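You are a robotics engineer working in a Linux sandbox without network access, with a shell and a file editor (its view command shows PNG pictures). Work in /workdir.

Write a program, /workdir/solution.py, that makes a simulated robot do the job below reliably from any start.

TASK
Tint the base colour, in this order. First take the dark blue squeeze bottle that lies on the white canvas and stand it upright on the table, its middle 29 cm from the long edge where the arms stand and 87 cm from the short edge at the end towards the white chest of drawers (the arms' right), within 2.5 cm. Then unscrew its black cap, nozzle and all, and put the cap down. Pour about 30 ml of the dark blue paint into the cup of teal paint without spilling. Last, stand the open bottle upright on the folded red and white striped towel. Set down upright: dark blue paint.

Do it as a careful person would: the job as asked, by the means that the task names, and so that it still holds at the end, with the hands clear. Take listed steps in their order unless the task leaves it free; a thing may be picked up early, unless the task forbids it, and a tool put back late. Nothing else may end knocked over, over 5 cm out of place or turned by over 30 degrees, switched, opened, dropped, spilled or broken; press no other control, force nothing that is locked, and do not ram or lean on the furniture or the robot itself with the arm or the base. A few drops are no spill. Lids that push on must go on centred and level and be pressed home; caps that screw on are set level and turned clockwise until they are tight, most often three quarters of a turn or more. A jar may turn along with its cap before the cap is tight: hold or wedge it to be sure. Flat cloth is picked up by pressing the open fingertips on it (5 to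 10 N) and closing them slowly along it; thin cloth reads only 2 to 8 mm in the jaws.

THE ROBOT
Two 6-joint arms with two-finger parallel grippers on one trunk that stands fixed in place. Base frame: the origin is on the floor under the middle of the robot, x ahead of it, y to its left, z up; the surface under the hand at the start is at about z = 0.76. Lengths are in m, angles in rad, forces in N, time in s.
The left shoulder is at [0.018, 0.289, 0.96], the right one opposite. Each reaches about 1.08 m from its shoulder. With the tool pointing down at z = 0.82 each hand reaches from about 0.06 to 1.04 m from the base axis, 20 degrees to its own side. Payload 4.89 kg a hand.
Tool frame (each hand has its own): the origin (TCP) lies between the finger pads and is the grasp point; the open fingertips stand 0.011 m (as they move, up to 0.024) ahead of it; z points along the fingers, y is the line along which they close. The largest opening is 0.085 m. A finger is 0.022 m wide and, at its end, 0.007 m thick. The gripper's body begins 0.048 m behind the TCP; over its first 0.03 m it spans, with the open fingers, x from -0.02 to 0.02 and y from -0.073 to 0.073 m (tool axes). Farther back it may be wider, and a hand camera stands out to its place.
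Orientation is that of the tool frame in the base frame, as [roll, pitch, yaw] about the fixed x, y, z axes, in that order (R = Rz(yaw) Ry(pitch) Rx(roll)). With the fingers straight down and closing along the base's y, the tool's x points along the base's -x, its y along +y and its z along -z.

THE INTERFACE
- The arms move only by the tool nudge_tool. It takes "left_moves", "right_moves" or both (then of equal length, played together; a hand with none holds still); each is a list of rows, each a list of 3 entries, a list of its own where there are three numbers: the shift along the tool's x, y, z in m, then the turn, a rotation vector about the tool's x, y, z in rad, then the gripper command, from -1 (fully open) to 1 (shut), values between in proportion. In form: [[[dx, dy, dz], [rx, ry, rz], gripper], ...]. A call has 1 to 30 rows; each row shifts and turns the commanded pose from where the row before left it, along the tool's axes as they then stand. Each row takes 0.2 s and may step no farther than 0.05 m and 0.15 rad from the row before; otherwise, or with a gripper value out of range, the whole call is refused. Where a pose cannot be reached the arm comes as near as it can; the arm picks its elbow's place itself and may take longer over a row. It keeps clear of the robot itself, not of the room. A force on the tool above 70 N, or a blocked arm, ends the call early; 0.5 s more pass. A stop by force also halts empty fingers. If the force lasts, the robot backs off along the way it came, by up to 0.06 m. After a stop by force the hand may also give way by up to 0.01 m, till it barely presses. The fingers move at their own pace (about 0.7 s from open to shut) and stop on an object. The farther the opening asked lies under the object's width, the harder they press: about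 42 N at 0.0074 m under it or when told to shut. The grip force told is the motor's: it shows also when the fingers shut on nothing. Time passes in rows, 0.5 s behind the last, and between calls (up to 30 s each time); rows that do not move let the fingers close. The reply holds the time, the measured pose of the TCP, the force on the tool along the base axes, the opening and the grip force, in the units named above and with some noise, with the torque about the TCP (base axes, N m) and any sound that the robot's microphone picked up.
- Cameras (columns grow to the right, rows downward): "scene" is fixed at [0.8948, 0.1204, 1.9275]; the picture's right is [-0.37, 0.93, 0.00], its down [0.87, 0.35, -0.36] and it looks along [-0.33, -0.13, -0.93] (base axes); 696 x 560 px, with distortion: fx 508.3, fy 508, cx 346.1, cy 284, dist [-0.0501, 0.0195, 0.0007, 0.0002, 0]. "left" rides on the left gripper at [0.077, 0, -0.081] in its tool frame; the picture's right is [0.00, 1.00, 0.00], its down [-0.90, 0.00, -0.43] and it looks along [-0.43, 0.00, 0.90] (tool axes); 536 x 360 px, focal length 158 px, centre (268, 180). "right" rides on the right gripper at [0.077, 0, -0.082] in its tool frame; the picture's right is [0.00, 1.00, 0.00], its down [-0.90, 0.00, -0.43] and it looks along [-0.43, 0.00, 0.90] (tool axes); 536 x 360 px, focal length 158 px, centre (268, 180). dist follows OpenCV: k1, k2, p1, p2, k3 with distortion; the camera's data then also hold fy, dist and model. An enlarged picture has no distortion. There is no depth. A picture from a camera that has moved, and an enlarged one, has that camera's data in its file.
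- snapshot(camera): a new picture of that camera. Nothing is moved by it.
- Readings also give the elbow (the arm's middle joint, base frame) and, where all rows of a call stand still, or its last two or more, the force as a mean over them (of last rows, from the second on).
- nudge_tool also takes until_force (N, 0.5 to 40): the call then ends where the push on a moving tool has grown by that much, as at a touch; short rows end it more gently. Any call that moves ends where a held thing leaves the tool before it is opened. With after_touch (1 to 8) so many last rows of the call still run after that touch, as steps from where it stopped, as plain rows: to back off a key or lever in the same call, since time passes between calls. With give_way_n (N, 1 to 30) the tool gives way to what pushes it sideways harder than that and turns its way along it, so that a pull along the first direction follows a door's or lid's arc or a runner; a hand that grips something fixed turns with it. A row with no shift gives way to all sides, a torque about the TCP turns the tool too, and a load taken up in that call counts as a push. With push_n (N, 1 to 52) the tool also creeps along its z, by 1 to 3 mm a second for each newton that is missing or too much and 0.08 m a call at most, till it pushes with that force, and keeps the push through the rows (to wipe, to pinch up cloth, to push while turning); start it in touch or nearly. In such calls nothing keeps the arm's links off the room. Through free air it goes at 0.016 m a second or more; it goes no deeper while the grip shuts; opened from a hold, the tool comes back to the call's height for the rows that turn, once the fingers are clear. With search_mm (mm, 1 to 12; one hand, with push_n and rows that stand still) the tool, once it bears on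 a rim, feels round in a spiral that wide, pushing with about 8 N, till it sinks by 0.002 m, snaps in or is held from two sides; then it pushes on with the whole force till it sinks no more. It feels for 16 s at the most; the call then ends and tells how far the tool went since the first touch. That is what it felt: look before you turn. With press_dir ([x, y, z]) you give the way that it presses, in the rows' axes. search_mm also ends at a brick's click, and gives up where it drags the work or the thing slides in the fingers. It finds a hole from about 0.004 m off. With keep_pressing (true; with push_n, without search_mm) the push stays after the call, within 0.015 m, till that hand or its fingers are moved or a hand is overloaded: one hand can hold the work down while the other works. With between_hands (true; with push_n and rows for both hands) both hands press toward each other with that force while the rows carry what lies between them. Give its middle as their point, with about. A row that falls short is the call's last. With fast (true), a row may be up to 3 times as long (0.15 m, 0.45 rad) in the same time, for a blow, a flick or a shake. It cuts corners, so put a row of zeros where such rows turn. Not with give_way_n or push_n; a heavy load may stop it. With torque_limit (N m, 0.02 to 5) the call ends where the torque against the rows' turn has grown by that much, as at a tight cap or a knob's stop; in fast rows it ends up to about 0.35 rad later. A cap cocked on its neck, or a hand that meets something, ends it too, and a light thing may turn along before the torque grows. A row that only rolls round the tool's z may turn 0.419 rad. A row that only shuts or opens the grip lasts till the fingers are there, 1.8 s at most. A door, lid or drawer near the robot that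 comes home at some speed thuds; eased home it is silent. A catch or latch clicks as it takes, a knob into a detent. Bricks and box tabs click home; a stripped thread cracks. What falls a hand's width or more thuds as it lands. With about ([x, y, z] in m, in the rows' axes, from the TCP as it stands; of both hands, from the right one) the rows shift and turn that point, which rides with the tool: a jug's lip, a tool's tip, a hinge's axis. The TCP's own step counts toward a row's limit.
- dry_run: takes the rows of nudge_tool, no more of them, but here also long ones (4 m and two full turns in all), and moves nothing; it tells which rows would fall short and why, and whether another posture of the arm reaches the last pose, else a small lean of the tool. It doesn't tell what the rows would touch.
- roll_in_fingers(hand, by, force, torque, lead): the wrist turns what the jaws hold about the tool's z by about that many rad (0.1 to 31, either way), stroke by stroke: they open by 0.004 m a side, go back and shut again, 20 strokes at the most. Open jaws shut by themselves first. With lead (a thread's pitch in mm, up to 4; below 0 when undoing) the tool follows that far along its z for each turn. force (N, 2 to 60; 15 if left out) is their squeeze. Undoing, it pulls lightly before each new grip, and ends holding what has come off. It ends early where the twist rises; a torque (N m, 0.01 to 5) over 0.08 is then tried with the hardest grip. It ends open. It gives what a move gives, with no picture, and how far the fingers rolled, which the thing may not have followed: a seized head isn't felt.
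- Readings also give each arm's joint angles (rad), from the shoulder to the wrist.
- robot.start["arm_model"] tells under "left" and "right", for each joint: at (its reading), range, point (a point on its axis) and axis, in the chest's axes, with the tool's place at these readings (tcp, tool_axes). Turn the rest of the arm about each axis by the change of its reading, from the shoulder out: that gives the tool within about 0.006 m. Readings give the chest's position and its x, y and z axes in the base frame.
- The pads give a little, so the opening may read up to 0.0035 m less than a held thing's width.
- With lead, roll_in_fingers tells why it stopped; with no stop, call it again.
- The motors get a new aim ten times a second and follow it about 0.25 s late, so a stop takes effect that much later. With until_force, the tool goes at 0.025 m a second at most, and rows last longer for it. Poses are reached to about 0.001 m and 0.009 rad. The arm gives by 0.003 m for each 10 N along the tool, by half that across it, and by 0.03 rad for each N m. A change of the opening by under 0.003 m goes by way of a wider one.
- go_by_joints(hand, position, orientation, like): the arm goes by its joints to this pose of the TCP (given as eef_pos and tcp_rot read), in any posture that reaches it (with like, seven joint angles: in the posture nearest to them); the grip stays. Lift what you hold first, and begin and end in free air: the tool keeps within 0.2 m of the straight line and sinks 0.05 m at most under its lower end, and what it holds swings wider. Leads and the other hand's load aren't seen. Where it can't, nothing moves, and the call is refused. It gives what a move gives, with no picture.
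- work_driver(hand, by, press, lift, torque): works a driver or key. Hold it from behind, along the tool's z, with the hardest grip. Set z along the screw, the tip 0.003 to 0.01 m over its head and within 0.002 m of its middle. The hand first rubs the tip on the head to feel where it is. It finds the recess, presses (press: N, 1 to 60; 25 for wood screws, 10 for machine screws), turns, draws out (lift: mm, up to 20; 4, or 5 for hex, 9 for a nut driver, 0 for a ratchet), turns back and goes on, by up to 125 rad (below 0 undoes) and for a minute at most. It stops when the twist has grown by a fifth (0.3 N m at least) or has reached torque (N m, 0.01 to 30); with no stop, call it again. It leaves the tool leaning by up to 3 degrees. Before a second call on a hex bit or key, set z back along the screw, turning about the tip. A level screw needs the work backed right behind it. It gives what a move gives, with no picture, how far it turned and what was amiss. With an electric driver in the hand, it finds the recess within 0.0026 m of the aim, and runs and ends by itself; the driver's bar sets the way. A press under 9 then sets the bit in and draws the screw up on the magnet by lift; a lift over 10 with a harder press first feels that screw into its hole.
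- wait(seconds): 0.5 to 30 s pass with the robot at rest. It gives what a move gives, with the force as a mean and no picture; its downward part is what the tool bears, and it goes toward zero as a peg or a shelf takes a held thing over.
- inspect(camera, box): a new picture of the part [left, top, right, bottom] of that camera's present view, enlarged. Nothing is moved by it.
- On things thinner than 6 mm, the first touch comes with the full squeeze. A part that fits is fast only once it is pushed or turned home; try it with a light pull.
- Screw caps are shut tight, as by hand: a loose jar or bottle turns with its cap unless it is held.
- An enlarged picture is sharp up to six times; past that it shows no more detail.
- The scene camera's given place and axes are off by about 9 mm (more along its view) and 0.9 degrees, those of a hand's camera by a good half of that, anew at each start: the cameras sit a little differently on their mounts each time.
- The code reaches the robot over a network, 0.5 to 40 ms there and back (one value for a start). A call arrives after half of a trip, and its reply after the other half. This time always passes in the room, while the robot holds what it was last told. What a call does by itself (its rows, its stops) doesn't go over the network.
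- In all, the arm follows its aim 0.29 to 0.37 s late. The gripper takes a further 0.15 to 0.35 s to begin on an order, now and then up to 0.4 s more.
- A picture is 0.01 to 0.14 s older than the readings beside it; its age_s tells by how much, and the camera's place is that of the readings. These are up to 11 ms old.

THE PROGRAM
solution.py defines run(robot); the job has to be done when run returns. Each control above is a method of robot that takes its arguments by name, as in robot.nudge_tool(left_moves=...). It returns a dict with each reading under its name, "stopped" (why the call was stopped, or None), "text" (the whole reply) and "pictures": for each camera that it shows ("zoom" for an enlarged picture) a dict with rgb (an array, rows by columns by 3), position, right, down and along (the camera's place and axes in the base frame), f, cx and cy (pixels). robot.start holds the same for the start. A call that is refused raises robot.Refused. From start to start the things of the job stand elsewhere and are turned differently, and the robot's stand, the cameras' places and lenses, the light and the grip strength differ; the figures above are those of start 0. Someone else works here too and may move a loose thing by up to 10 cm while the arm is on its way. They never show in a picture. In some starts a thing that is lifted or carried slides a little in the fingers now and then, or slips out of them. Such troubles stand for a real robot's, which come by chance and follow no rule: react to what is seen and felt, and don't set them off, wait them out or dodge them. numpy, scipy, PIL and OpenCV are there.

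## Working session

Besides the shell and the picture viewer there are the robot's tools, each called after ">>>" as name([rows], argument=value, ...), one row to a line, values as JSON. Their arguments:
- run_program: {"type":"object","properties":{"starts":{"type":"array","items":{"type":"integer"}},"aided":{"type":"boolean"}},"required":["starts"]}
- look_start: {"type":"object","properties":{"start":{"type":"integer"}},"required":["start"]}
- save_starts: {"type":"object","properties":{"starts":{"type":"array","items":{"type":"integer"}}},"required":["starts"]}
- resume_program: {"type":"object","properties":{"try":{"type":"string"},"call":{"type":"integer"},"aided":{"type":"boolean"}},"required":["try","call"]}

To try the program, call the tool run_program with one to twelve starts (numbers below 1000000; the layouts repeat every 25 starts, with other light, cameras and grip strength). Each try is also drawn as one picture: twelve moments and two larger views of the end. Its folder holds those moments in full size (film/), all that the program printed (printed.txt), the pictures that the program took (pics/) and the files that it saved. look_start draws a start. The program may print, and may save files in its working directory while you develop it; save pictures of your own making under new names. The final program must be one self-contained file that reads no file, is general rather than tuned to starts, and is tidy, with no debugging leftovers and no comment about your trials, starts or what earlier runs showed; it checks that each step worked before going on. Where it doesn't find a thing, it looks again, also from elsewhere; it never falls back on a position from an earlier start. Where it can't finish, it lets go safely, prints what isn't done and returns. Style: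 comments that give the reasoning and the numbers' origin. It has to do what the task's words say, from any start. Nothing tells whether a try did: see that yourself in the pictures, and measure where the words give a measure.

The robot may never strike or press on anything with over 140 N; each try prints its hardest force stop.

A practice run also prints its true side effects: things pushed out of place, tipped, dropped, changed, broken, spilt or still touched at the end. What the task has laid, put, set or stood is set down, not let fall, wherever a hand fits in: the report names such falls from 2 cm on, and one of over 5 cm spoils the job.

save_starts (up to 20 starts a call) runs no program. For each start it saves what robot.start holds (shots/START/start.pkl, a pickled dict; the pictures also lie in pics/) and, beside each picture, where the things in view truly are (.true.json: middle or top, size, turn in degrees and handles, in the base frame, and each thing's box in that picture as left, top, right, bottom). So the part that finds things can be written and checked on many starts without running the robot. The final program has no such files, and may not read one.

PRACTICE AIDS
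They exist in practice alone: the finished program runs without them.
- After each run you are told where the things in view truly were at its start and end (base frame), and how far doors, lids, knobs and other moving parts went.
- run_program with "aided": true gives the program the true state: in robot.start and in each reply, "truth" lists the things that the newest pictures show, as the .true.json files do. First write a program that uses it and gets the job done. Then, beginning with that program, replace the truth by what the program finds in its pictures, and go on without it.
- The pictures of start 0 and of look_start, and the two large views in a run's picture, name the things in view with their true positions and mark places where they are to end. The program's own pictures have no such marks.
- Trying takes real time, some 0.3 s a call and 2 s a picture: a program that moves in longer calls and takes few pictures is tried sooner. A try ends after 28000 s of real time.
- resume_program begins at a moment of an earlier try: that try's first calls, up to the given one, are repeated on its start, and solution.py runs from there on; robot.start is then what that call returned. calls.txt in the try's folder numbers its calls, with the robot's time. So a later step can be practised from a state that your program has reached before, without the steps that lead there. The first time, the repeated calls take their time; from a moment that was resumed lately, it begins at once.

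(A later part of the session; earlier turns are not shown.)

```bash
cd /workdir; cat src/p3.py
```

```text
# ======================================================================================== pictures

class View:
    """A picture without distortion, and the camera that took it."""

    def __init__(self, picture):
        self.rgb = np.asarray(picture["rgb"], np.float32)
        self.eye = np.asarray(picture["position"])
        self.axes = np.column_stack([picture[name] for name in ("right", "down", "along")])
        self.f, self.centre = picture["f"], np.array([picture["cx"], picture["cy"]]) - 0.5
        self.robot = np.full(self.rgb.shape[:2], np.inf, np.float32)    # how far away the robot is in a pixel

    def remounted(self, error):
        """The same picture from a camera that is shifted (in its own axes) and rolled by error."""
        view = copy(self)
        view.eye, view.axes = self.eye + self.axes @ error[:3], self.axes @ rotation(error[3] * UP)
        return view

    def project(self, points):
        local = (points - self.eye) @ self.axes
        return self.centre + self.f * local[..., :2] / np.maximum(local[..., 2:], 1e-3)

    def on_plane(self, pixel, z):
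        ray = self.axes @ np.r_[(pixel - self.centre) / self.f, 1.0]
        return self.eye + ray * (z - self.eye[2]) / min(ray[2], -1e-3)

    def cover(self, points):
        """The pixels that a convex thing covers."""
        mask = np.zeros(self.robot.shape, np.uint8)
        corners = cv2.convexHull(np.clip(self.project(points) * 8, -1e6, 1e6).round().astype(np.int32))
        return cv2.fillConvexPoly(mask, corners, 1, shift=3) > 0

    def hide(self, balls):
        for ball in sorted(balls, key=lambda ball: -np.linalg.norm(ball[:3] - self.eye)):
            distance, depth = np.linalg.norm(ball[:3] - self.eye), (ball[:3] - self.eye) @ self.axes[:, 2]
            if depth > max(ball[3], 0.3 * distance):
                u, v = self.project(ball[:3]).round().astype(int).tolist()
                cv2.circle(self.robot, (u, v), int(self.f * ball[3] * distance / depth ** 2), float(distance), -1)

    def open_to(self, point):
        """The pixels in which no part of the robot is nearer than the point."""
        return self.robot > np.linalg.norm(point - self.eye)

    def colours(self):
        """Red, green and blue as shares of the grey table's or the canvas's, which make up the brighter
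        half of every view: that takes out the exposure and the colour cast."""
        rgb = cv2.GaussianBlur(self.rgb, (0, 0), 0.8)
        free = rgb[np.isinf(self.robot) & (rgb.max(axis=2) < 250)]
        if len(free) < 100:
            free = rgb.reshape(-1, 3)
        darkest = free.min(axis=1)
        return np.moveaxis(rgb / (np.median(free[darkest >= np.median(darkest)], axis=0) + 1), 2, 0)

    def from_above(self, image, z, xs, ys):
        """An image laid out on a level plane, rows along x; NaN where the plane is not seen."""
        points = np.stack(np.broadcast_arrays(xs[:, None], ys[None, :], z), axis=-1)
        return sample(np.where(np.isinf(self.robot), image, np.nan), self.project(points))


def sample(image, pixels):
    return map_coordinates(image.astype(np.float32), [pixels[..., 1], pixels[..., 0]], order=1, cval=np.nan)


def rings(origin, axis, profile):
    """Points on a turned shape with this profile of (length, radius)."""
    u = unit(np.cross(axis, np.eye(3)[np.argmin(np.abs(axis))]))
    angles = np.linspace(0, 2 * np.pi, 40, endpoint=False)[:, None]
    circle = np.cos(angles) * u + np.sin(angles) * np.cross(axis, u)
    return np.vstack([origin + length * axis + radius * circle for length, radius in profile])


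def blobs(mask, least):
    """The connected parts of a mask with at least so many pixels, the six largest first."""
    count, labels, stats, _ = cv2.connectedComponentsWithStats(mask.astype(np.uint8))
    order = 1 + np.argsort(-stats[1:, cv2.CC_STAT_AREA])[:6]
    return [labels == k for k in order if stats[k, cv2.CC_STAT_AREA] >= least]


def closed(mask, width):
    """A mask with its gaps filled up to this width in pixels."""
    disc = cv2.getStructuringElement(cv2.MORPH_ELLIPSE, (int(width) | 1,) * 2)
    return cv2.morphologyEx(mask.astype(np.uint8), cv2.MORPH_CLOSE, disc) > 0


def middle_of(mask):
    moments = cv2.moments(mask.astype(np.uint8), binaryImage=True)
    return np.array([moments["m10"], moments["m01"]]) / max(moments["m00"], 1)


def align(view, blob, points):
    """Shifts a convex thing along the table till it covers the blob. Returns how well they match (the
    pixels they share, over those of either) and the shift."""
    z = points[:, 2].mean()
    aim = view.on_plane(middle_of(blob), z)
    shift, seen = aim - points.mean(axis=0), view.open_to(aim)
    for _ in range(6):
        cover = view.cover(points + shift) & seen
        if not cover.any():
            return 0.0, shift
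        shift = shift + aim - view.on_plane(middle_of(cover), z)
    return (cover & blob).sum() / (cover | blob).sum(), shift


def outline(parts, x, span, seen):
    """Pixels along the joint outline of parts(x), a list of the pixels of convex parts; their outward
    normals; and how far each moves along its normal when a number of x changes by its span."""
    now, moved = parts(x), [parts(x + 0.1 * change) for change in np.diag(span)]
    hulls = [cv2.convexHull(part.astype(np.float32), returnPoints=False).ravel() for part in now]
    found = []
    for k, hull in enumerate(hulls):
        hull = np.r_[hull, hull[0]]
        way = np.r_[0, np.cumsum(np.linalg.norm(np.diff(now[k][hull], axis=0), axis=1))]
        spots = np.arange(0, way[-1], max(3.0, way[-1] / 300))

        def along(pixels, ahead=0):
            return np.column_stack([np.interp((spots + ahead) % way[-1], way, c) for c in pixels[k][hull].T])

        points, tangents = along(now), along(now, 1) - along(now, -1)
        normals = tangents[:, ::-1] * (1, -1) / np.linalg.norm(tangents, axis=1, keepdims=True)
        rates = [10 * ((along(pixels) - points) * normals).sum(axis=1) for pixels in moved]
        keep = sample(seen, points) > 0.5
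        for other in set(range(len(now))) - {k}:
            polygon = now[other][hulls[other]].astype(np.float32)
            keep &= [cv2.pointPolygonTest(polygon, tuple(point), False) < 0 for point in points.tolist()]
        found.append(np.column_stack([points, normals, *rates])[keep])
    return np.vstack(found)


def edges_across(image, points, normals, reach):
    """How much of an edge there is at each pixel of a line across each point, from 0 to 1. Faint edges
    count nearly as much as strong ones, because the glossy bottle mirrors its surroundings at its outline
    and has its strongest edge some mm inside. An edge that is darker outside counts less."""
    lines = points[:, None] + np.arange(-reach, reach + 1)[:, None] * normals[:, None]
    sideways = 1.5 * normals[:, None, ::-1] * (1, -1)
    profiles = np.stack([sum(sample(channel, lines + k * sideways) for k in (-1, 0, 1)) / 3
                         for channel in np.moveaxis(image, 2, 0)], axis=-1)
    rise = np.nan_to_num(np.gradient(profiles, axis=1))
    steep = np.linalg.norm(rise, axis=2)
    steep = np.maximum(steep - gaussian_filter1d(steep, 4, axis=1), 0)        # soft shadows are no edges
    grain = 0.04 * (np.nan_to_num(profiles).mean(axis=2) + 40)
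    edges = steep ** 2 / (maximum_filter1d(steep, 5, axis=1) ** 2 + grain ** 2)
    return edges * np.where(rise.sum(axis=2) > 0, 1.0, 0.3)


def fit_outline(image, seen, span, *shapes):
    """Finds the numbers x, within the span about zero, that put the outline of parts(x) on edges of the
    image: by trying all of a grid, finer each round, and pulling the best of it onto the edges near it.
    Returns x and the mean edge score."""
    image = np.where(seen[..., None], cv2.GaussianBlur(image, (0, 0), 0.8), np.nan)
    x, span, score = np.zeros(len(span)), np.array(span, float), 0.0
    steps = 15 if len(x) < 4 else 11
    grid = np.stack(np.meshgrid(*[np.linspace(-1, 1, steps)] * len(x)), axis=-1).reshape(-1, len(x))
    for _ in range(4):
        points, normals, rates = np.split(np.vstack([outline(parts, x, span, seen) for parts in shapes]), [2, 4], axis=1)
        if len(points) < 20:
            return x, 0.0
        reach = int(min(np.abs(rates).sum(axis=1).max(), 120)) + 5
        offsets, rows = np.arange(-reach, reach + 1), np.arange(len(points))
        edges = edges_across(image, points, normals, reach)
        blur = max(0.7, np.abs(rates).mean(axis=0).max() / steps)
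        tried = np.clip(reach + grid @ rates.T, 0, 2 * reach).round().astype(int)
        best = grid[gaussian_filter1d(edges, blur, axis=1)[rows, tried].sum(axis=1).argmax()]
        for _ in range(25):
            off = offsets - (rates @ best)[:, None]
            near = edges * np.exp(-0.5 * (off / blur) ** 2) / (2.5 * blur)
            best = best + np.linalg.solve(rates.T @ (near.sum(axis=1)[:, None] * rates) + np.eye(len(x)),
                                          rates.T @ (near * off).sum(axis=1))
        x, span, score = x + span * best, 0.35 * span, float(near.sum(axis=1).mean())
    return x, score


def pad_corners(side):
    """An open finger's pad in the tool frame: 37.3 mm long, 6.5 mm thick, its corners rounded by 4.8 mm."""
    tip = fingertip(FULL_OPENING)
    face = [(PAD_HALF_WIDTH - 0.0048 * (1 - np.cos(a)), tip - 0.0048 * (1 - np.sin(a)))
            for a in np.linspace(0, np.pi / 2, 5)] + [(PAD_HALF_WIDTH, tip - 0.0373)]
    return np.array([(sign * x, side * (FULL_OPENING / 2 + y), z)
                     for x, z in face for sign in (-1, 1) for y in (0, 0.0065)])


def gripper_parts(gap):
    """Convex parts in the tool frame that cover the gripper as its own camera sees it, with 1.5 mm to spare."""
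    def slab(half_width, y0, y1, z):
        return [(x, y, z) for x in (-half_width, half_width) for y in (y0, y1)]

    tip, y = fingertip(gap), gap / 2
    finger = [slab(0.0125, y - 0.0015, y + 0.0085, tip + 0.0015) + slab(0.0125, y - 0.0015, y + 0.016, tip - 0.008) +
              slab(0.0125, y - 0.0015, y + 0.018, tip - 0.04),
              slab(0.016, y - 0.002, y + 0.036, tip - 0.036) + slab(0.022, 0.0, 0.078, -0.075)]
    palm = slab(0.02, -0.025, 0.025, -0.046) + slab(0.04, -0.04, 0.04, -0.075)
    return [np.array(part) * (1, side, 1) for part in finger for side in (-1, 1)] + [np.array(palm)]


def find_mount(view, pose):
    """How a hand's camera really sits, from where it shows the black finger pads against the table."""
    pads = [pad_corners(side) @ pose.R.T + pose.p for side in (-1, 1)]
    silhouette = np.clip(view.colours().max(axis=0), 0.5, 0.65)[..., None].repeat(3, axis=2) * 1000 - 500
    error, score = fit_outline(silhouette, np.isinf(view.robot), (0.012, 0.012, 0.02, deg(1.5)),
                               lambda x: [view.remounted(x).project(pad) for pad in pads])
    return error if score > 0.2 else None


def find_step(view, image, z, xs, ys, axis):
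    """Where an image, laid out on a plane, rises most along x (axis 0) or y (axis 1), and by how much."""
    above = np.ma.masked_invalid(view.from_above(image, z, xs, ys))
    profile = np.ma.median(above, axis=1 - axis).filled(np.nan)
    rise = np.nan_to_num(profile[4:] - profile[:-4])
    k = rise.argmax()
    near = slice(max(k - 3, 0), k + 4)
    weights = np.maximum(rise[near], 0) ** 2 + 1e-9
    return float(np.average((xs, ys)[axis][2:-2][near], weights=weights)), float(rise[k])


def find_table_edge(view, xs, ys, axis):
    """The brown floor has a third of the table's blue; a glare on the table has only 1.5 times as much."""
    place, rise = find_step(view, np.log(view.colours()[2] + 0.05), TABLE_Z, xs, ys, axis)
    return place if rise > 0.5 else None


def find_canvas_edge(view, xs, ys):
    """The canvas's top is the brightest thing; before it come its shadow and its duller front."""
    place, rise = find_step(view, view.colours().mean(axis=0) ** 2, TABLE_Z + CANVAS_HEIGHT, xs, ys, 0)
    return place if rise > 0.2 else None


def find_cup(view, room):
    """The cup is clear, so what shows is the teal paint in it. The teal bottle has another shape."""
    red, green, blue = view.colours()
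    teal = (np.minimum(green, blue) - red > 0.3 * green) & (green > 0.2) & (blue < 1.2 * green)
    teal &= np.isinf(view.robot)
    paint = rings(TABLE_Z * UP, UP, [(0.003, PAINT_RADIUS - CUP_TAPER * PAINT_HEIGHT), (PAINT_HEIGHT, PAINT_RADIUS)])
    scale = view.f / max(view.eye[2] - TABLE_Z, 0.25)               # pixels a metre
    found = []
    for blob in blobs(closed(teal, 0.008 * scale), 0.0005 * scale ** 2):
        match, shift = align(view, blob, paint)
        if match > 0.6 and room.on_table(shift):
            found.append((match, at_height(shift, TABLE_Z)))
    return max(found, key=lambda option: option[0])[1] if found else None


def find_towel(view, room):
    """Its red stripes, 36 mm apart, are merged; a disc of the towel's area is then slid over them."""
    red, green, blue = view.colours()
    stripes = (red - np.maximum(green, blue) > 0.3 * red) & (green - blue < 0.15 * red) & (red > 0.3)
    cell = 0.004
    xs, ys = room.long_edge + np.arange(-0.1, 0.55, cell), room.short_edge + np.arange(0.0, 1.8, cell)
    above = view.from_above(stripes, TABLE_Z + TOWEL_HEIGHT, xs, ys)
    towel = closed(above > 0.5, 0.05 / cell)
    disc = cv2.getStructuringElement(cv2.MORPH_ELLIPSE, (int(1.1 * TOWEL_SIDE / cell) | 1,) * 2).astype(np.float32)
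    votes = np.where(towel, 1.0, np.where(np.isnan(above), 0.0, -1.0))
    score = cv2.filter2D(votes, -1, disc / disc.sum(), borderType=cv2.BORDER_CONSTANT)
    if score.max() < 0.3:
        return None
    i, j = np.nonzero(score > score.max() - 0.03)
    return np.array([xs[i].mean(), ys[j].mean(), TABLE_Z])


def navy_blobs(view):
    """Dark blue patches, with the highlights in them filled."""
    red, green, blue = view.colours()
    navy = (blue - np.maximum(red, green) > 0.22 * blue + 0.01) & (blue < 0.55) & np.isinf(view.robot)
    scale = view.f / max(view.eye[2] - TABLE_Z, 0.25)
    return blobs(closed(navy, 0.01 * scale), 0.0003 * scale ** 2)


def guess_bottles(view, blob, room):
    """The ways in which the bottle could stand or lie that match a dark blue patch, the best first."""
    guesses = []
    for support in (TABLE_Z, TABLE_Z + TOWEL_HEIGHT, TABLE_Z + CANVAS_HEIGHT):
        for axis in [UP] + [flat(heading) for heading in deg(np.arange(0, 360, 15))]:
            foot = UP * (support + RADIUS * (1 - axis[2]))
            match, shift = align(view, blob, blue_core(Bottle(foot, axis)))
            bottle = Bottle(foot + shift, axis)
            if match > 0.4 and room.support(bottle.at(GRIP_AT)) == support:
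                guesses.append((match, bottle))
    return [bottle for _, bottle in sorted(guesses, key=lambda guess: -guess[0])]


def blue_core(bottle):
    """What looks blue of the bottle: towards its outline it mirrors what it rests on. Lying, the mirrored
    horizon runs 45 degrees from the line of sight, like the outline of a thinner bottle that lies higher."""
    if bottle.stands:
        return rings(*bottle, BODY * (1, 0.85))
    return rings(bottle.foot + 0.3 * RADIUS * UP, bottle.axis, BODY * (1, 0.69))


def fit_bottle(view, moved, span, polish, capped=True):
    """Fits the bottle moved(x): its core and cap to the dark part of the picture, within the span, then its
    outline to the edges within polish of that. Returns it, the share of its core that is dark, and by
    how much more its cap is dark than what is round the cap."""
    def seen_as(x, body):
        return [view.project(part) for part in [body] + [rings(*moved(x), CAP)] * capped]

    red, green, blue = view.colours()
    dark = (np.maximum(red, green) < 0.18) & (blue > 0.8 * green)
    seen = view.open_to(moved(np.zeros(len(span))).at(GRIP_AT))
    rough, _ = fit_outline(np.dstack([~dark] * 3) * np.float32(100), seen, span,
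                           lambda x: seen_as(x, blue_core(moved(x))))
    shapes = [lambda x: seen_as(rough + x, rings(*moved(rough + x), BODY))]
    if not moved(rough).stands:
        shapes.append(lambda x: [view.project(blue_core(moved(rough + x)))])
    bottle = moved(rough + fit_outline(view.rgb, seen, polish, *shapes)[0])

    def dark_share(region):
        return dark[region & seen].sum() / ((region & seen).sum() + 10)

    body, cap = view.cover(rings(*bottle, BODY)), view.cover(rings(*bottle, CAP))
    collar = view.cover(rings(*bottle, CAP + (0, 0.007)))
    return bottle, dark_share(view.cover(blue_core(bottle))), dark_share(cap & ~body) - dark_share(collar & ~cap & ~body)


def fit_resting(view, guess, reach=0.012, capped=True):
    """Fits a bottle that stands or lies near the guess, on the same support."""
    if guess.stands:
        return fit_bottle(view, lambda x: Bottle(guess.foot + (*x, 0), UP), (reach, reach), (0.003, 0.003), capped)

    def moved(x):
        axis = rotation(x[2] * UP) @ guess.axis
        return Bottle(guess.at(GRIP_AT + x[0]) + x[1] * np.cross(UP, guess.axis) - GRIP_AT * axis, axis)

    return fit_bottle(view, moved, (1.5 * reach, reach, reach / 0.06), (0.01, 0.002, 0.03), capped)


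def fit_held(view, pose, held):
    """The bottle in the tool frame, from its outline in the hand's own camera; held itself unless it has
    clearly slid. The pads let it move in their plane only. The foot's edge tells the shift across the
    line of sight, the width the shift along it, and the width's taper the swivel."""
    sight = unit((held.foot - (view.eye - pose.p) @ pose.R) * (1, 0, 1))
    across = np.cross((0, 1, 0), sight)

    def moved(x):
        return Bottle(held.foot + x[0] * across + x[1] * sight + (0, x[3], 0), rotation([0, x[2], 0]) @ held.axis)

    def fit(start, span):
        x, score = fit_outline(view.rgb, view.robot > 0, span,
                               lambda x: [view.project(rings(*moved(start + x).in_base(pose), BODY))])
        return score, start + x

    def unmoved(x):     # within what the fit and the grasp are good to
        return np.all(np.abs(x[:3]) < (0.004, 0.007, deg(7)))

    score, x = fit(np.zeros(4), (0.003, 0.004, deg(3), 0.001))
    if score < 0.42 or not unmoved(x):
        fits = [fit(np.array([out, 0.005 + 0.3 * out, swivel, x[3] * (score > 0.35)]), (0.005, 0.014, deg(10), 0.0005))
                for out in np.arange(-0.008, 0.033, 0.008) for swivel in deg([-9, 9])]
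        score, x = max(fits + [(score + 0.05, x)], key=lambda option: option[0])
    return held if score < 0.3 or unmoved(x) else moved(x * (1, 1, 1, 0))


def crowded_side(view, bottle):
    """The side (1 for its left, -1 for its right, or 0) on which a coloured thing lies so close to a lying
    bottle that a finger would not fit in between."""
    colours = view.colours()
    coloured = np.ptp(colours, axis=0) > 0.3 * colours.max(axis=0) + 0.04
    shares = []
    for side in (-1, 1):
        points = np.array([bottle.at(length) + side * out * np.cross(UP, bottle.axis)
                           for length in np.linspace(0.02, 0.085, 14) for out in np.linspace(0.032, 0.048, 5)])
        shares.append(np.nan_to_num(sample(coloured, view.project(points))).mean())
    return 0 if max(shares) < 0.15 else (-1, 1)[int(np.argmax(shares))]


def paint_ring(surface, rise, angles):
    """The paint's edge on the cup's wall when it is this much above the middle of its present surface."""
    outward = np.stack([np.cos(angles), np.sin(angles), 0 * angles], axis=-1)
    return surface + rise * UP + (PAINT_RADIUS + CUP_TAPER * (surface[2] + rise - TABLE_Z - PAINT_HEIGHT)) * outward


def fit_surface(view, cup):
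    """The middle of the teal paint's surface in a close view from the side, or None."""
    red, green, _ = view.colours()
    guess, angles = at_height(cup, TABLE_Z + PAINT_HEIGHT), np.linspace(0, 2 * np.pi, 60, endpoint=False)

    def paint(x):
        return [view.project(np.vstack([paint_ring(guess + x, rise, angles) for rise in (0, -0.03)]))]

    not_teal = 100 - 500 * np.clip(green - red - 0.08, 0, 0.2)
    x, score = fit_outline(np.dstack([not_teal] * 3), view.open_to(guess), (0.025, 0.025, 0.008), paint)
    return guess + x if score > 0.15 else None


def paint_edge(view, surface):
    """How far above the surface the paint's far edge is, at 81 places along the wall; NaN where it is not
    clear. Both paints have next to no red, while the table shows through the wall above them."""
    angles = heading_of(surface - view.eye) + np.linspace(-1.0, 1.0, 81)
    rises = np.arange(-0.004, 0.017, 0.0001)
    pixels = view.project(np.array([paint_ring(surface, rise, angles) for rise in rises]))
    edge = np.full(len(angles), np.nan)
    for k, red in enumerate(sample(cv2.GaussianBlur(view.rgb[..., 0], (0, 0), 0.6), pixels).T):
        paint, wall = np.median(red[:20]), np.median(red[-40:])
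        half = (paint + wall) / 2
        clear = np.flatnonzero(np.convolve(red > half, np.ones(30), "valid") == 30)     # 3 mm of bare wall
        if wall > 1.5 * paint + 20 and len(clear) and clear[0] > 0:
            edge[k] = np.interp(half, red[clear[0] - 1:clear[0] + 1], rises[clear[0] - 1:clear[0] + 1])
    return edge


def volume_between(surface, before, now):
    """The ml by which the paint has grown between two readings of its edge, or None."""
    rises = (now - before)[np.isfinite(now - before)]
    if len(rises) < 20:
        return None
    rise = np.median(rises)
    radius = apart(paint_ring(surface, rise / 2, np.zeros(1))[0], surface)
    return float(1e6 * np.pi * radius ** 2 * rise)
```

```bash
cd /workdir; sed -n 1,330p src/p4.py
```

```text
# ======================================================================================== the job

class Job:
    STAND_OFF = 0.05        # the last look before a grasp is from so far back
    CAP_WIDTH = 0.024
    CAP_GRIP = 0.137        # TCP above the bottle's foot: the pads' ends are on the cap, short of the shoulder
    CAP_HANG = 0.026        # the cap's lower rim is then so far under the TCP
    FINDERS = {"cup": find_cup, "towel": find_towel}

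    def __init__(self, robot):
        self.link, self.room = Link(robot), Room()
        self.arms = self.left, self.right = Arm(self.link, self.room, "left"), Arm(self.link, self.room, "right")
        self.left.other, self.right.other = self.right, self.left
        self.sizes = {name: np.array(picture["rgb"].shape[1::-1]) for name, picture in robot.start["pictures"].items()}
        self.capped = True
        self.crowded = 0        # the side on which the lying bottle has a neighbour
        self.poured = 0.0

    @property
    def carrier(self):
        return next((arm for arm in self.arms if arm.held), None)

    # ---- looking

    def look(self, arm=None, points=None):
        """A picture by an arm's camera, enlarged round the points if there are any, or by the scene camera.
        It is always taken by inspect, whose pictures have no distortion."""
        name = arm.name if arm else "scene"
        size = self.sizes[name]
        middle, half = size / 2, size / 2
        if points is not None:
            pixels = arm.pixels(points)
            low, high = pixels.min(axis=0) - 8, pixels.max(axis=0) + 8
            half = half * np.clip(((high - low) / size).max(), 1 / 6, 1)
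            middle = np.clip((low + high) / 2, half, size - half)
        box = np.r_[middle - half, middle + half].round().astype(int).tolist()
        view = View(self.link.call("inspect", camera=name, box=box)["pictures"]["zoom"])
        if arm:
            view = view.remounted(arm.mount)
        for each in self.arms:
            if each is not arm:
                view.hide(each.body())
        if arm:
            for part in gripper_parts(arm.gap):
                view.robot[view.cover(part @ arm.pose.R.T + arm.pose.p)] = 0
        return view

    def look_past_bottle(self, arm=None, points=None):
        """A picture in which the bottle counts as hiding what is behind it."""
        view = self.look(arm, points)
        bottle = self.carrier.bottle if self.carrier else self.room.bottle
        if bottle:
            view.robot[view.cover(rings(*bottle, BODY + (0, 0.004)))] = 0
        return view

    def overlook(self, arm, place, distance=0.36, headings=None, elevations=(75, 55, 42)):
        """Brings an empty hand's camera to where it sees a place, if the arm can; tells whether it could."""
        if arm.opening < FULL_OPENING:
            arm.open()
        plan = best_of(arm.route(arm.viewing(place, distance, heading, deg(elevation)))
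                       for elevation in elevations for heading in headings or fanned(0.0, deg(35), 2))
        if plan:
            arm.move(*plan.poses)
        return plan is not None

    def park(self, arm):
        """Takes an empty hand to its own side, high up, from where its camera sees the free strip."""
        place, heading = self.room.mark + (-0.12, 0.12 * arm.side, 0), -arm.side * deg(75)
        if np.linalg.norm(arm.pose.p - arm.viewing(place, 0.55, heading, deg(52)).p) > 0.03:
            self.overlook(arm, place, 0.55, fanned(heading, deg(25), 2), (52, 65))

    def calibrate(self, arm):
        """Finds how the camera sits, with the fingers seen against the bright table."""
        arm.open()
        for x in (0.47, 0.53, 0.41):
            R = pointing(0.0, np.pi / 2 + arm.CAMERA_TILT)          # the camera looks straight down
            arm.go(Pose(np.array([x, 0.28 * arm.side, TABLE_Z + 0.42]) - R @ arm.CAMERA, R))
            picture = self.link.call("inspect", camera=arm.name, box=[158, 156, 378, 304])["pictures"]["zoom"]
            mount = find_mount(View(picture), arm.pose)
            if mount is not None:
                arm.mount = mount
                return
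        raise GiveUp(f"the {arm.name} camera does not show its fingers")

    def survey(self):
        """Finds the table's edges, and from them the mark; then the cup, the towel and the canvas."""
        room, arm = self.room, self.right

        def found(what, places, find):
            for place in places:
                if self.overlook(arm, np.array([*place, TABLE_Z]), 0.43, elevations=(88, 70, 55, 45)):
                    result = find(self.look(arm), *place)
                    if result is not None:
                        return result
            raise GiveUp(f"{what} is not to be seen")

        self.calibrate(self.left)
        self.calibrate(self.right)
        room.long_edge = found("the table's long edge", [(0.42, -0.3), (0.5, -0.1), (0.35, -0.5)],
                               lambda view, x, y: find_table_edge(view, x + np.arange(-0.22, 0.2, 0.002),
                                                                  y + np.arange(-0.2, 0.2, 0.01), 0))
        room.short_edge = found("the table's short edge", [(room.long_edge + 0.14, y) for y in (-0.68, -0.55, -0.78)],
                                lambda view, x, y: find_table_edge(view, x + np.arange(-0.12, 0.06, 0.01),
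                                                                   y + np.arange(-0.4, 0.1, 0.002), 1))
        room.mark = np.array([room.long_edge + MARK_FROM_LONG_EDGE, room.short_edge + MARK_FROM_SHORT_EDGE, TABLE_Z])
        self.locate("cup", self.right)
        self.locate("towel", self.left)
        self.park(self.left)
        room.canvas_edge = found("the canvas", [room.mark[:2] + (0.2, y) for y in (-0.05, -0.2, 0.1)],
                                 lambda view, x, y: find_canvas_edge(view, x + np.arange(-0.2, 0.1, 0.002),
                                                                     y + np.arange(-0.3, 0.3, 0.01)))

    def glance(self, name, arm=None):
        """Looks for the cup or the towel without moving, and tells whether it is in view."""
        known = getattr(self.room, name)
        around = None if known is None or arm is None else rings(known, UP, [(0.0, 0.21), (0.1, 0.16)])
        view = self.look_past_bottle(arm, around)
        place = self.FINDERS[name](view, self.room)
        # A view is good to about 4 % of its distance, so only a larger difference means that it was moved.
        if place is not None and (known is None or apart(known, place) > 0.04 * np.linalg.norm(place - view.eye)):
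            setattr(self.room, name, place)
        return place is not None

    def locate(self, name, arm):
        """Looks for the cup or the towel from above: where a glance shows it, or else all along the table."""
        room = self.room
        sweep = [room.mark + (-0.1, y * arm.side, 0) for y in (0.3, 0.0, 0.55, -0.25)]
        if self.glance(name, arm) or self.glance(name):
            sweep.insert(0, getattr(room, name))
        for place in sweep:
            if self.overlook(arm, place, 0.42, elevations=(85, 65, 50)):
                place = self.FINDERS[name](self.look_past_bottle(arm), room)
                if place is not None:
                    return setattr(room, name, place)
        raise GiveUp(f"the {name} is not to be seen")

    def refresh(self, watcher):
        """Someone may have moved the towel or the cup, which is teal only until the pour."""
        for name in ("towel",) if self.poured else ("towel", "cup"):
            if not self.glance(name, watcher):
                self.glance(name)

    def confirm(self, arm, guesses, reach=0.012):
        """The first of the guesses that an enlarged picture bears out, corrected by it; or None."""
        around = np.vstack([rings(*guess, [(-0.015, 0.045), (0.145, 0.03)]) for guess in guesses])
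        view = self.look(arm, around)
        for guess in guesses:
            bottle, core, cap = fit_resting(view, guess, reach, self.capped)
            if core > 0.65 and (cap > 0.3 or not self.capped):
                on_canvas = bottle.foot[2] > TABLE_Z + CANVAS_HEIGHT - 0.01
                self.crowded = crowded_side(view, bottle) if on_canvas and not bottle.stands else 0
                self.room.bottle = bottle
                return bottle
        return None

    def find_bottle(self, arm):
        """Looks from here, then where the scene camera has it, then all over the table and the canvas."""
        room = self.room

        def places():
            view = self.look()
            for blob in navy_blobs(view):
                for guess in guess_bottles(view, blob, room)[:1]:
                    yield guess.at(GRIP_AT)
            for y in (0.0, -0.3, 0.3):
                for x in (0.2, -0.1):
                    yield room.mark + (x, y, 0.05)

        def spot():
            view = self.look(arm)
            for blob in navy_blobs(view):
                guesses = guess_bottles(view, blob, room)
                lying, standing = ([g for g in guesses if g.stands == stands] for stands in (False, True))
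                both_ways = [g for first in lying[:1] for g in (first, Bottle(first.at(0.1), -first.axis))]
                guesses = standing[:1] + both_ways if guesses and guesses[0].stands else both_ways + standing[:1]
                if guesses and self.confirm(arm, guesses):
                    return True
            return False

        if not (arm.pose.p[2] > TABLE_Z + 0.2 and spot()
                or any(self.overlook(arm, place) and spot() for place in places())):
            raise GiveUp("the bottle is not to be seen")

    def has_slid(self, arm):
        """Looks at the bottle in the fingers, and takes over its new place in them if it has one."""
        was = arm.held
        view = self.look(arm, rings(*arm.bottle, [(-0.035, 0.03), (0.07, 0.03)]))
        arm.held = fit_held(view, arm.pose, was)
        return arm.held is not was

    # ---- handling the bottle

    def grasps(self, arm):
        """(margin, way there, grasp, hold, opening) for the bottle as last seen, the most useful first."""
        bottle = self.room.bottle
        if bottle.stands:
            ways = [(holding(grip(), bottle.foot, heading), grip(), 0.064)
                    for heading in fanned(-arm.side * np.pi / 2, deg(15), 6)]
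        else:
            # Beside a neighbour there is no room for a finger, so the hand rolls 30 degrees away from it:
            # one finger then ends in the groove between the two, the other just above the canvas.
            opening = 0.051 if self.crowded else 0.058
            ways = [(*over_lying(bottle, lean, self.crowded * deg(30), opening), opening)
                    for lean in ((0.0, deg(-15)) if self.crowded else (LEAN, 0.0, deg(-20), deg(-40)))]
        for pose, held, opening in ways:
            way = arm.route(backed(pose, self.STAND_OFF), skip=("row",))
            yield arm.trace([pose], way, skip=("row", "bottle", "fingers")).margin, way, pose, held, opening

    def take(self, arm):
        """Grasps the bottle, after a last look from close by in case it was moved meanwhile."""
        before, crowded = self.room.bottle, self.crowded
        option = best_of(self.grasps(arm), ROOMY if before.stands else TIGHT)
        if option is None:
            raise OutOfReach(f"the {arm.name} hand cannot get at the bottle")
        _, way, pose, held, arm.opening = option
        arm.move(*way.poses)
        bottle = self.confirm(arm, [before], 0.008)
        self.crowded = crowded
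        if bottle is None:
            raise Trouble("the bottle is no longer where it was")
        turn = rotation(0 * UP if bottle.stands else wrap(heading_of(bottle.axis) - heading_of(before.axis)) * UP)
        pose = Pose(bottle.foot + turn @ (pose.p - before.foot), turn @ pose.R)
        arm.move(backed(pose, 0.03))
        arm.settle(backed(pose, 0.03))
        arm.move(pose, step=0.005, ease=False, until_force=4)
        if np.linalg.norm(arm.pose.p - pose.p) > 0.004:
            raise Trouble("a finger met something on its way round the bottle")
        if not arm.shut(2 * RADIUS):
            raise Trouble("the fingers missed the bottle")
        arm.held, self.room.bottle = held, None

    def lift(self, arm):
        """Lifts the bottle off what it rests on; from beside a neighbour, slantwise away from it."""
        bottle = arm.bottle
        support = self.room.support(bottle.at(GRIP_AT)) or TABLE_Z
        rise = support + (HOVER if bottle.stands else 0.03 + RADIUS) - bottle.foot[2]
        if rise > 0.004:
            arm.move(shifted(arm.pose, rise * UP - self.crowded * 0.02 * np.cross(UP, bottle.axis)), step=0.012)
        self.crowded = 0

    def lower(self, arm, pose):
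        """Lowers what the hand holds till it bears on its support, which should be at about this pose."""
        for _ in range(3):
            z = arm.pose.p[2]
            if not arm.move(shifted(pose, -0.015 * UP), step=0.002, ease=False, until_force=2.5):
                raise Trouble("nothing bore the load where it was to be put down")
            if arm.pose.p[2] - pose.p[2] < 0.005 or z - arm.pose.p[2] < 0.002:      # an early touch is tried again
                return

    def set_down(self, arm, plans, still_right=lambda: True):
        """Carries the bottle to the best of plans(), which are (margin, way to above a pose, that pose),
        planning anew if it slides on the way; lowers it, lets go, draws back and looks where it is."""
        for _ in range(4):
            self.lift(arm)
            option = best_of(plans())
            if option is None:
                raise OutOfReach(f"the {arm.name} hand cannot set the bottle down")
            _, way, pose = option
            arm.move(*way.poses, step=0.03, turn=0.12)
            if not self.has_slid(arm) and still_right():
                break
        else:
            raise Trouble("the bottle or its place keeps shifting")
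        self.lower(arm, pose)
        bottle = arm.bottle
        support = self.room.support(bottle.at(GRIP_AT)) or TABLE_Z
        if bottle.stands:
            self.room.bottle = Bottle(at_height(bottle.foot, support), UP)
        else:
            self.room.bottle = Bottle(at_height(bottle.foot, support + RADIUS), flat(heading_of(bottle.axis)))
        arm.open(0.066 if bottle.stands else 0.058)
        arm.move(backed(arm.pose, 0.07 if bottle.stands else self.STAND_OFF), step=0.02)
        if self.confirm(arm, [self.room.bottle]) is None:
            raise Trouble("the bottle is not where it was put")

    def standing_plans(self, arm, feet):
        """If the bottle has swivelled in the fingers, the hand might touch the table before the bottle is
        plumb. It may then lean a little: it rights itself from up to 20 degrees."""
        for tilt in deg([0, 5, 10] if lean_of(arm.held) < LEAN - deg(3) else [0]):
            for foot in feet:
                for heading in fanned(-arm.side * np.pi / 2, deg(15), 6):
                    pose = holding(arm.held, foot + RADIUS * np.sin(tilt) * UP, heading, tilt)
                    way = arm.route(shifted(pose, HOVER * UP))
                    yield arm.trace([pose, backed(pose, 0.07)], way, skip=("fingers",)).margin, way, pose

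    def lying_plans(self, arm, taker):
        """Free patches on which to lay the bottle so that the taker can grasp it with the right lean."""
        for place in self.room.patches(self.room.mark - (0.06, 0, 0), 0.05):
            for heading in fanned(-taker.side * deg(40), deg(25), 2):
                middle = place + RADIUS * UP
                bottle = Bottle(middle - GRIP_AT * flat(heading), flat(heading))
                if self.room.clearance(bottle.balls() + (0, 0, 0.03, 0.015)) < TIGHT:
                    continue
                pose = holding(arm.held, middle, heading, np.pi / 2, GRIP_AT)
                way = arm.route(shifted(pose, 0.025 * UP), skip=("row",))
                again = over_lying(bottle, LEAN, 0.0, 0.058)[0]
                rest = [pose] + [backed(again, self.STAND_OFF), again] * (taker is arm)
                yield arm.trace(rest, way, skip=("fingers",)).margin, way, pose

    def put_aside(self, taker):
        """Stands or lays the bottle on a free patch of the table, as it is held, for a hand to take it anew."""
        arm = self.carrier
        if arm.bottle.stands:
            self.set_down(arm, lambda: self.standing_plans(arm, self.room.patches(self.room.mark, 0.03)))
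        else:
            self.set_down(arm, lambda: self.lying_plans(arm, taker))

    def in_hand(self, arm, to_pour=False):
        """Gets the bottle into this hand, from wherever it is, held so that it can be stood up. To pour,
        it must also be held near its middle, with room for a slide."""
        for _ in range(6):
            if arm.held:
                upright = arm.bottle.stands
                slid = -arm.held.foot @ arm.held.axis > GRIP_AT + 0.015
                if (upright and not to_pour) or (abs(lean_of(arm.held) - LEAN) < deg(10) and not slid):
                    return
            if self.carrier:
                self.put_aside(arm)
            self.park(arm.other)
            if self.room.bottle is None:
                self.find_bottle(arm)
            self.refresh(arm.other)
            try:
                self.take(arm)
            except OutOfReach:
                self.park(arm)
                self.take(arm.other)
        raise Trouble("the bottle cannot be taken as it should be held")
```

```bash
cd /workdir; sed -n 330,600p src/p4.py
```

```text
        raise Trouble("the bottle cannot be taken as it should be held")

    def stands_at(self, place, within):
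        """Whether the bottle stands free, this near to a place."""
        if self.carrier:
            return False
        if self.room.bottle is None:
            self.find_bottle(self.right)
        return self.room.bottle.stands and apart(self.room.bottle.foot, place) < within

    # ---- the steps

    def stand_on_mark(self):
        arm, room = self.right, self.room
        for within in (0.007, 0.007, 0.011):        # the rest of the 25 mm is for the error of the edges
            if self.stands_at(room.mark, within):
                return
            self.in_hand(arm)
            self.set_down(arm, lambda: self.standing_plans(arm, [room.mark]))
        if not self.stands_at(room.mark, 0.015):
            raise Trouble("the bottle does not end on the mark")

    def grip_cap(self):
        """The left fingers come down round the top of the bottle in the right hand, and shut. Tells
        whether they hold the cap."""
        arm, top = self.left, self.right.bottle.at(self.CAP_GRIP)
        option = best_of((way.margin, way, pose) for heading in fanned(deg(-60), deg(30), 3)
                         for pose in [Pose(top, pointing(heading, np.pi / 2))]
                         for way in [arm.route(shifted(pose, 0.1 * UP))])
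        if option is None:
            raise Trouble("the left hand cannot get above the cap")
        _, way, pose = option
        arm.opening = 0.038
        arm.move(*way.poses, shifted(pose, 0.045 * UP))
        arm.settle(shifted(pose, 0.045 * UP))
        arm.move(pose, step=0.005, ease=False, until_force=4)
        return abs(arm.pose.p[2] - top[2]) < 0.004 and arm.shut(self.CAP_WIDTH)

    def unscrew(self):
        arm, holder = self.left, self.right
        if not self.capped:
            return
        self.in_hand(holder)
        if not holder.bottle.stands:
            self.stand_on_mark()
            self.in_hand(holder)
        if not (arm.holds or self.grip_cap()):
            raise Trouble("the fingers missed the cap")
        # The first 0.8 rad, with the full grip, break the cap loose; the thread's pitch is about 3 mm.
        arm.send([[[0, 0, -0.00005], [0, 0, -0.1], 1.0]] * 8)
        for _ in range(3):
            arm.holds = None
            self.link.call("roll_in_fingers", hand=arm.name, by=-8, force=30, lead=-3)
            if abs(arm.gap - self.CAP_WIDTH) < 0.004 and arm.shut(self.CAP_WIDTH):      # it ends shut once it is off
                if not arm.move(shifted(arm.pose, 0.012 * UP), step=0.003, ease=False, until_force=6):
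                    self.capped = False
                    arm.move(shifted(arm.pose, 0.025 * UP))
                    return
        arm.holds = None
        raise Trouble("the cap does not come off")

    def put_cap_down(self):
        arm, room = self.left, self.room
        if not arm.holds:
            print("The cap has slipped out of the fingers.")
            return
        neck = self.right.bottle.at(MOUTH) if self.right.held else room.mark

        def plans():
            for place in room.patches(room.mark + (0.03, 0.13, 0), 0.025):
                across = arm.trace([Pose(at_height(place, arm.pose.p[2]), arm.pose.R)], skip=("other",))
                for heading in fanned(heading_of(arm.pose.R[:, 1]) - np.pi / 2, deg(60), 3) * (apart(place, neck) > 0.11):
                    pose = Pose(place + self.CAP_HANG * UP, pointing(heading, np.pi / 2))
                    way = arm.route(shifted(pose, 0.025 * UP), across)
                    yield way.margin, way, pose

        option = best_of(plans())
        if option is None:
            raise Trouble("there is no free patch for the cap")
        _, way, pose = option
        arm.move(*way.poses, step=0.035)
        self.lower(arm, pose)
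        arm.open(0.045)
        room.cap = at_height(arm.pose.p, TABLE_Z)
        arm.move(shifted(arm.pose, 0.12 * UP), step=0.03)

    def pouring_plans(self):
        """(margin, way to above the cup, heading, the other hand's way to where it reads the level)."""
        arm, watcher, room = self.right, self.left, self.room
        surface = room.cup + PAINT_HEIGHT * UP
        for heading in fanned(np.pi / 2, deg(20), 5):
            way = whole = arm.route(pouring(arm.held, room.cup, heading, 0.0))
            swept = []
            for tilt in deg([0, 25, 50, 75, 100]):
                whole = arm.trace([pouring(arm.held, room.cup, heading, tilt)], whole, skip=("fingers",))
                if whole is NO_PLAN:
                    break
                swept.append(arm.body(whole.q))
            else:
                # From 31 degrees up and from the front, the paint's far edge shows under the bottle's
                # neck. It needs the bright table behind it.
                for sight in fanned(heading + np.pi, deg(22), 3):
                    if room.on_table(room.cup + 0.2 * flat(sight) - (0.04, 0, 0)):
                        watch = watcher.route(watcher.viewing(surface, 0.28, sight, deg(31)), other=np.vstack(swept))
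                        yield min(whole.margin, watch.margin), way, heading, watch

    def pour(self):
        arm, watcher, room = self.right, self.left, self.room
        for _ in range(4):
            if self.poured > DOSE - 4:
                return
            self.in_hand(arm, to_pour=True)
            self.park(watcher)
            self.refresh(watcher)
            self.lift(arm)
            option = best_of(self.pouring_plans())
            if option is None:
                raise Trouble("there is no clear way to pour")
            _, way, heading, watch = option
            planned = room.cup
            arm.move(*way.poses, step=0.03, turn=0.1)
            watcher.move(*watch.poses)
            if not self.poured:
                self.glance("cup", watcher)
            self.has_slid(arm)
            if apart(room.cup, planned) < 0.03 and -arm.held.foot @ arm.held.axis < GRIP_AT + 0.022:
                try:
                    self.dose(arm, watcher, heading)
                finally:
                    if arm.held:
                        self.tilt(arm, heading, 0)
        if self.poured <= DOSE - 4:
            raise Trouble("the dose is not complete")

    def tilt(self, arm, heading, to):
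        """Turns the bottle about its lip to a tilt in degrees; briskly back, so that the stream breaks off."""
        now = np.degrees(arm.bottle.tilt)
        tilts = np.linspace(now, to, int(abs(to - now) / 14) + 2)[1:]
        pace = dict(step=0.012, turn=0.09) if to > now else dict(step=0.02, turn=0.14)
        arm.move(*(pouring(arm.held, self.room.cup, heading, deg(tilt)) for tilt in tilts), ease=False, **pace)

    def dose(self, arm, watcher, heading):
        """Tilts the bottle till the level in the cup has risen by what is missing of the dose."""
        room, earlier = self.room, self.poured
        resting, tilt = 50.0, 73.0      # the paint reaches the lip at about 70 degrees

        self.tilt(arm, heading, resting)
        if self.has_slid(arm):
            self.tilt(arm, heading, resting)
        surface = fit_surface(self.look(watcher, rings(room.cup, UP, [(0.07, 0.055), (0.11, 0.055)])), room.cup)
        if surface is None:
            raise Trouble("the paint in the cup is not to be made out")
        room.cup = at_height(surface, TABLE_Z)

        def edge():
            return paint_edge(self.look(watcher, rings(surface, UP, [(0.0, 0.045), (0.02, 0.045)])), surface)

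        def read():
            volume = volume_between(surface, before, edge())
            if volume is None:
                raise Trouble("the paint's level cannot be read")
            return earlier + volume

        before = edge()
        if np.isfinite(before).sum() < 30:
            raise Trouble("the paint's level cannot be read")
        for _ in range(4):
            self.tilt(arm, heading, tilt)
            history = [(self.link.readings["t"], self.poured)]
            while tilt < 100 and len(history) < 60:
                volume, now = read(), self.link.readings["t"]
                history.append((now, volume))
                then, was = history[-min(3, len(history))]
                rate = max(0.0, (volume - was) / max(now - then, 0.7))
                # The picture's age and the way back take 0.8 s, and 2 ml are in the stream meanwhile.
                self.poured = volume + min(2.0, max(volume - history[0][1], 0)) + 0.8 * rate
                missing = DOSE - self.poured
                if missing <= 0.5:
                    break
                if self.has_slid(arm):
                    tilt -= 7
                    break
                if rate < 1.0 + 0.25 * missing:     # a degree more lets out 4 to 5 ml more in the end
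                    tilt += float(np.clip(missing / (10 if volume - history[0][1] > 2 else 6), 0.5, 2.0))
                self.tilt(arm, heading, tilt)
            self.tilt(arm, heading, resting)
            self.link.call("wait", seconds=1.0)
            self.poured = max(read(), 0.0)
            if self.poured > DOSE - 4:
                return

    def stand_on_towel(self):
        room = self.room

        def plans(arm):
            self.aim = room.towel
            nearer = 0.03 * flat(heading_of(arm.base - room.towel))
            return self.standing_plans(arm, [room.towel + TOWEL_HEIGHT * UP + k * nearer for k in (0, 1)])

        def still_there(watcher):
            self.refresh(watcher)
            return self.aim is room.towel

        for arm in (self.right, self.left, self.right):
            if self.stands_at(room.towel, 0.045):
                break
            self.in_hand(arm)
            self.overlook(arm.other, room.towel + (0, -0.03 * arm.side, 0), 0.45,
                          fanned(arm.side * deg(70), deg(25), 2), (52, 40))
            self.refresh(arm.other)
            try:
                self.set_down(arm, lambda: plans(arm), lambda: still_there(arm.other))
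            except OutOfReach:
                continue
            self.refresh(arm.other)
        if not self.stands_at(room.towel, 0.045):
            raise Trouble("the bottle does not end on the towel")

    # ---- the whole

    def draw_back(self):
        """Empty hands go back along their fingers and up, clear of everything."""
        for arm in self.arms:
            if arm.holds is None and arm.pose.p[2] < TABLE_Z + 0.23:
                arm.open(max(arm.opening, min(arm.gap + 0.014, FULL_OPENING)))
                back = backed(arm.pose, 0.04)
                arm.move(back, Pose(at_height(back.p, max(back.p[2], TABLE_Z + 0.24)), back.R), step=0.03)

    def attempt(self, step):
        """Does a step; after a trouble the hands draw back, and the bottle has to be found anew."""
        for count in range(6):
            try:
                if count:
                    self.draw_back()
                    self.room.bottle = None
                return step()
            except Trouble as trouble:
                reason = str(trouble)
                print(f"Trouble: {reason}.")
        raise GiveUp(reason)

    def leave(self):
        """Puts down whatever is still held and takes the hands away, as far as that can be done."""
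        for needed, step in ((self.left.holds and not self.left.held, self.put_cap_down),
                             (self.carrier, lambda: self.carrier and self.put_aside(self.carrier)),
                             (True, self.draw_back)):
            try:
                if needed:
                    self.attempt(step)
            except GiveUp as reason:
                print(f"The hands are not clear, because {reason}.")

    def do(self):
        steps = [(self.survey, "find the things"), (self.stand_on_mark, "stand the bottle on the mark"),
                 (self.unscrew, "unscrew the cap"), (self.put_cap_down, "put the cap down"),
                 (self.pour, "pour the paint"), (self.stand_on_towel, "stand the bottle on the towel")]
        try:
            while steps:
                self.attempt(steps[0][0])
                steps.pop(0)
            print(f"Done; about {self.poured:.0f} ml were poured.")
        except GiveUp as reason:
            print(f"Stopped, because {reason}. Not done: {', '.join(name for _, name in steps)}.")
        self.leave()


def run(robot):
    Job(robot).do()
```

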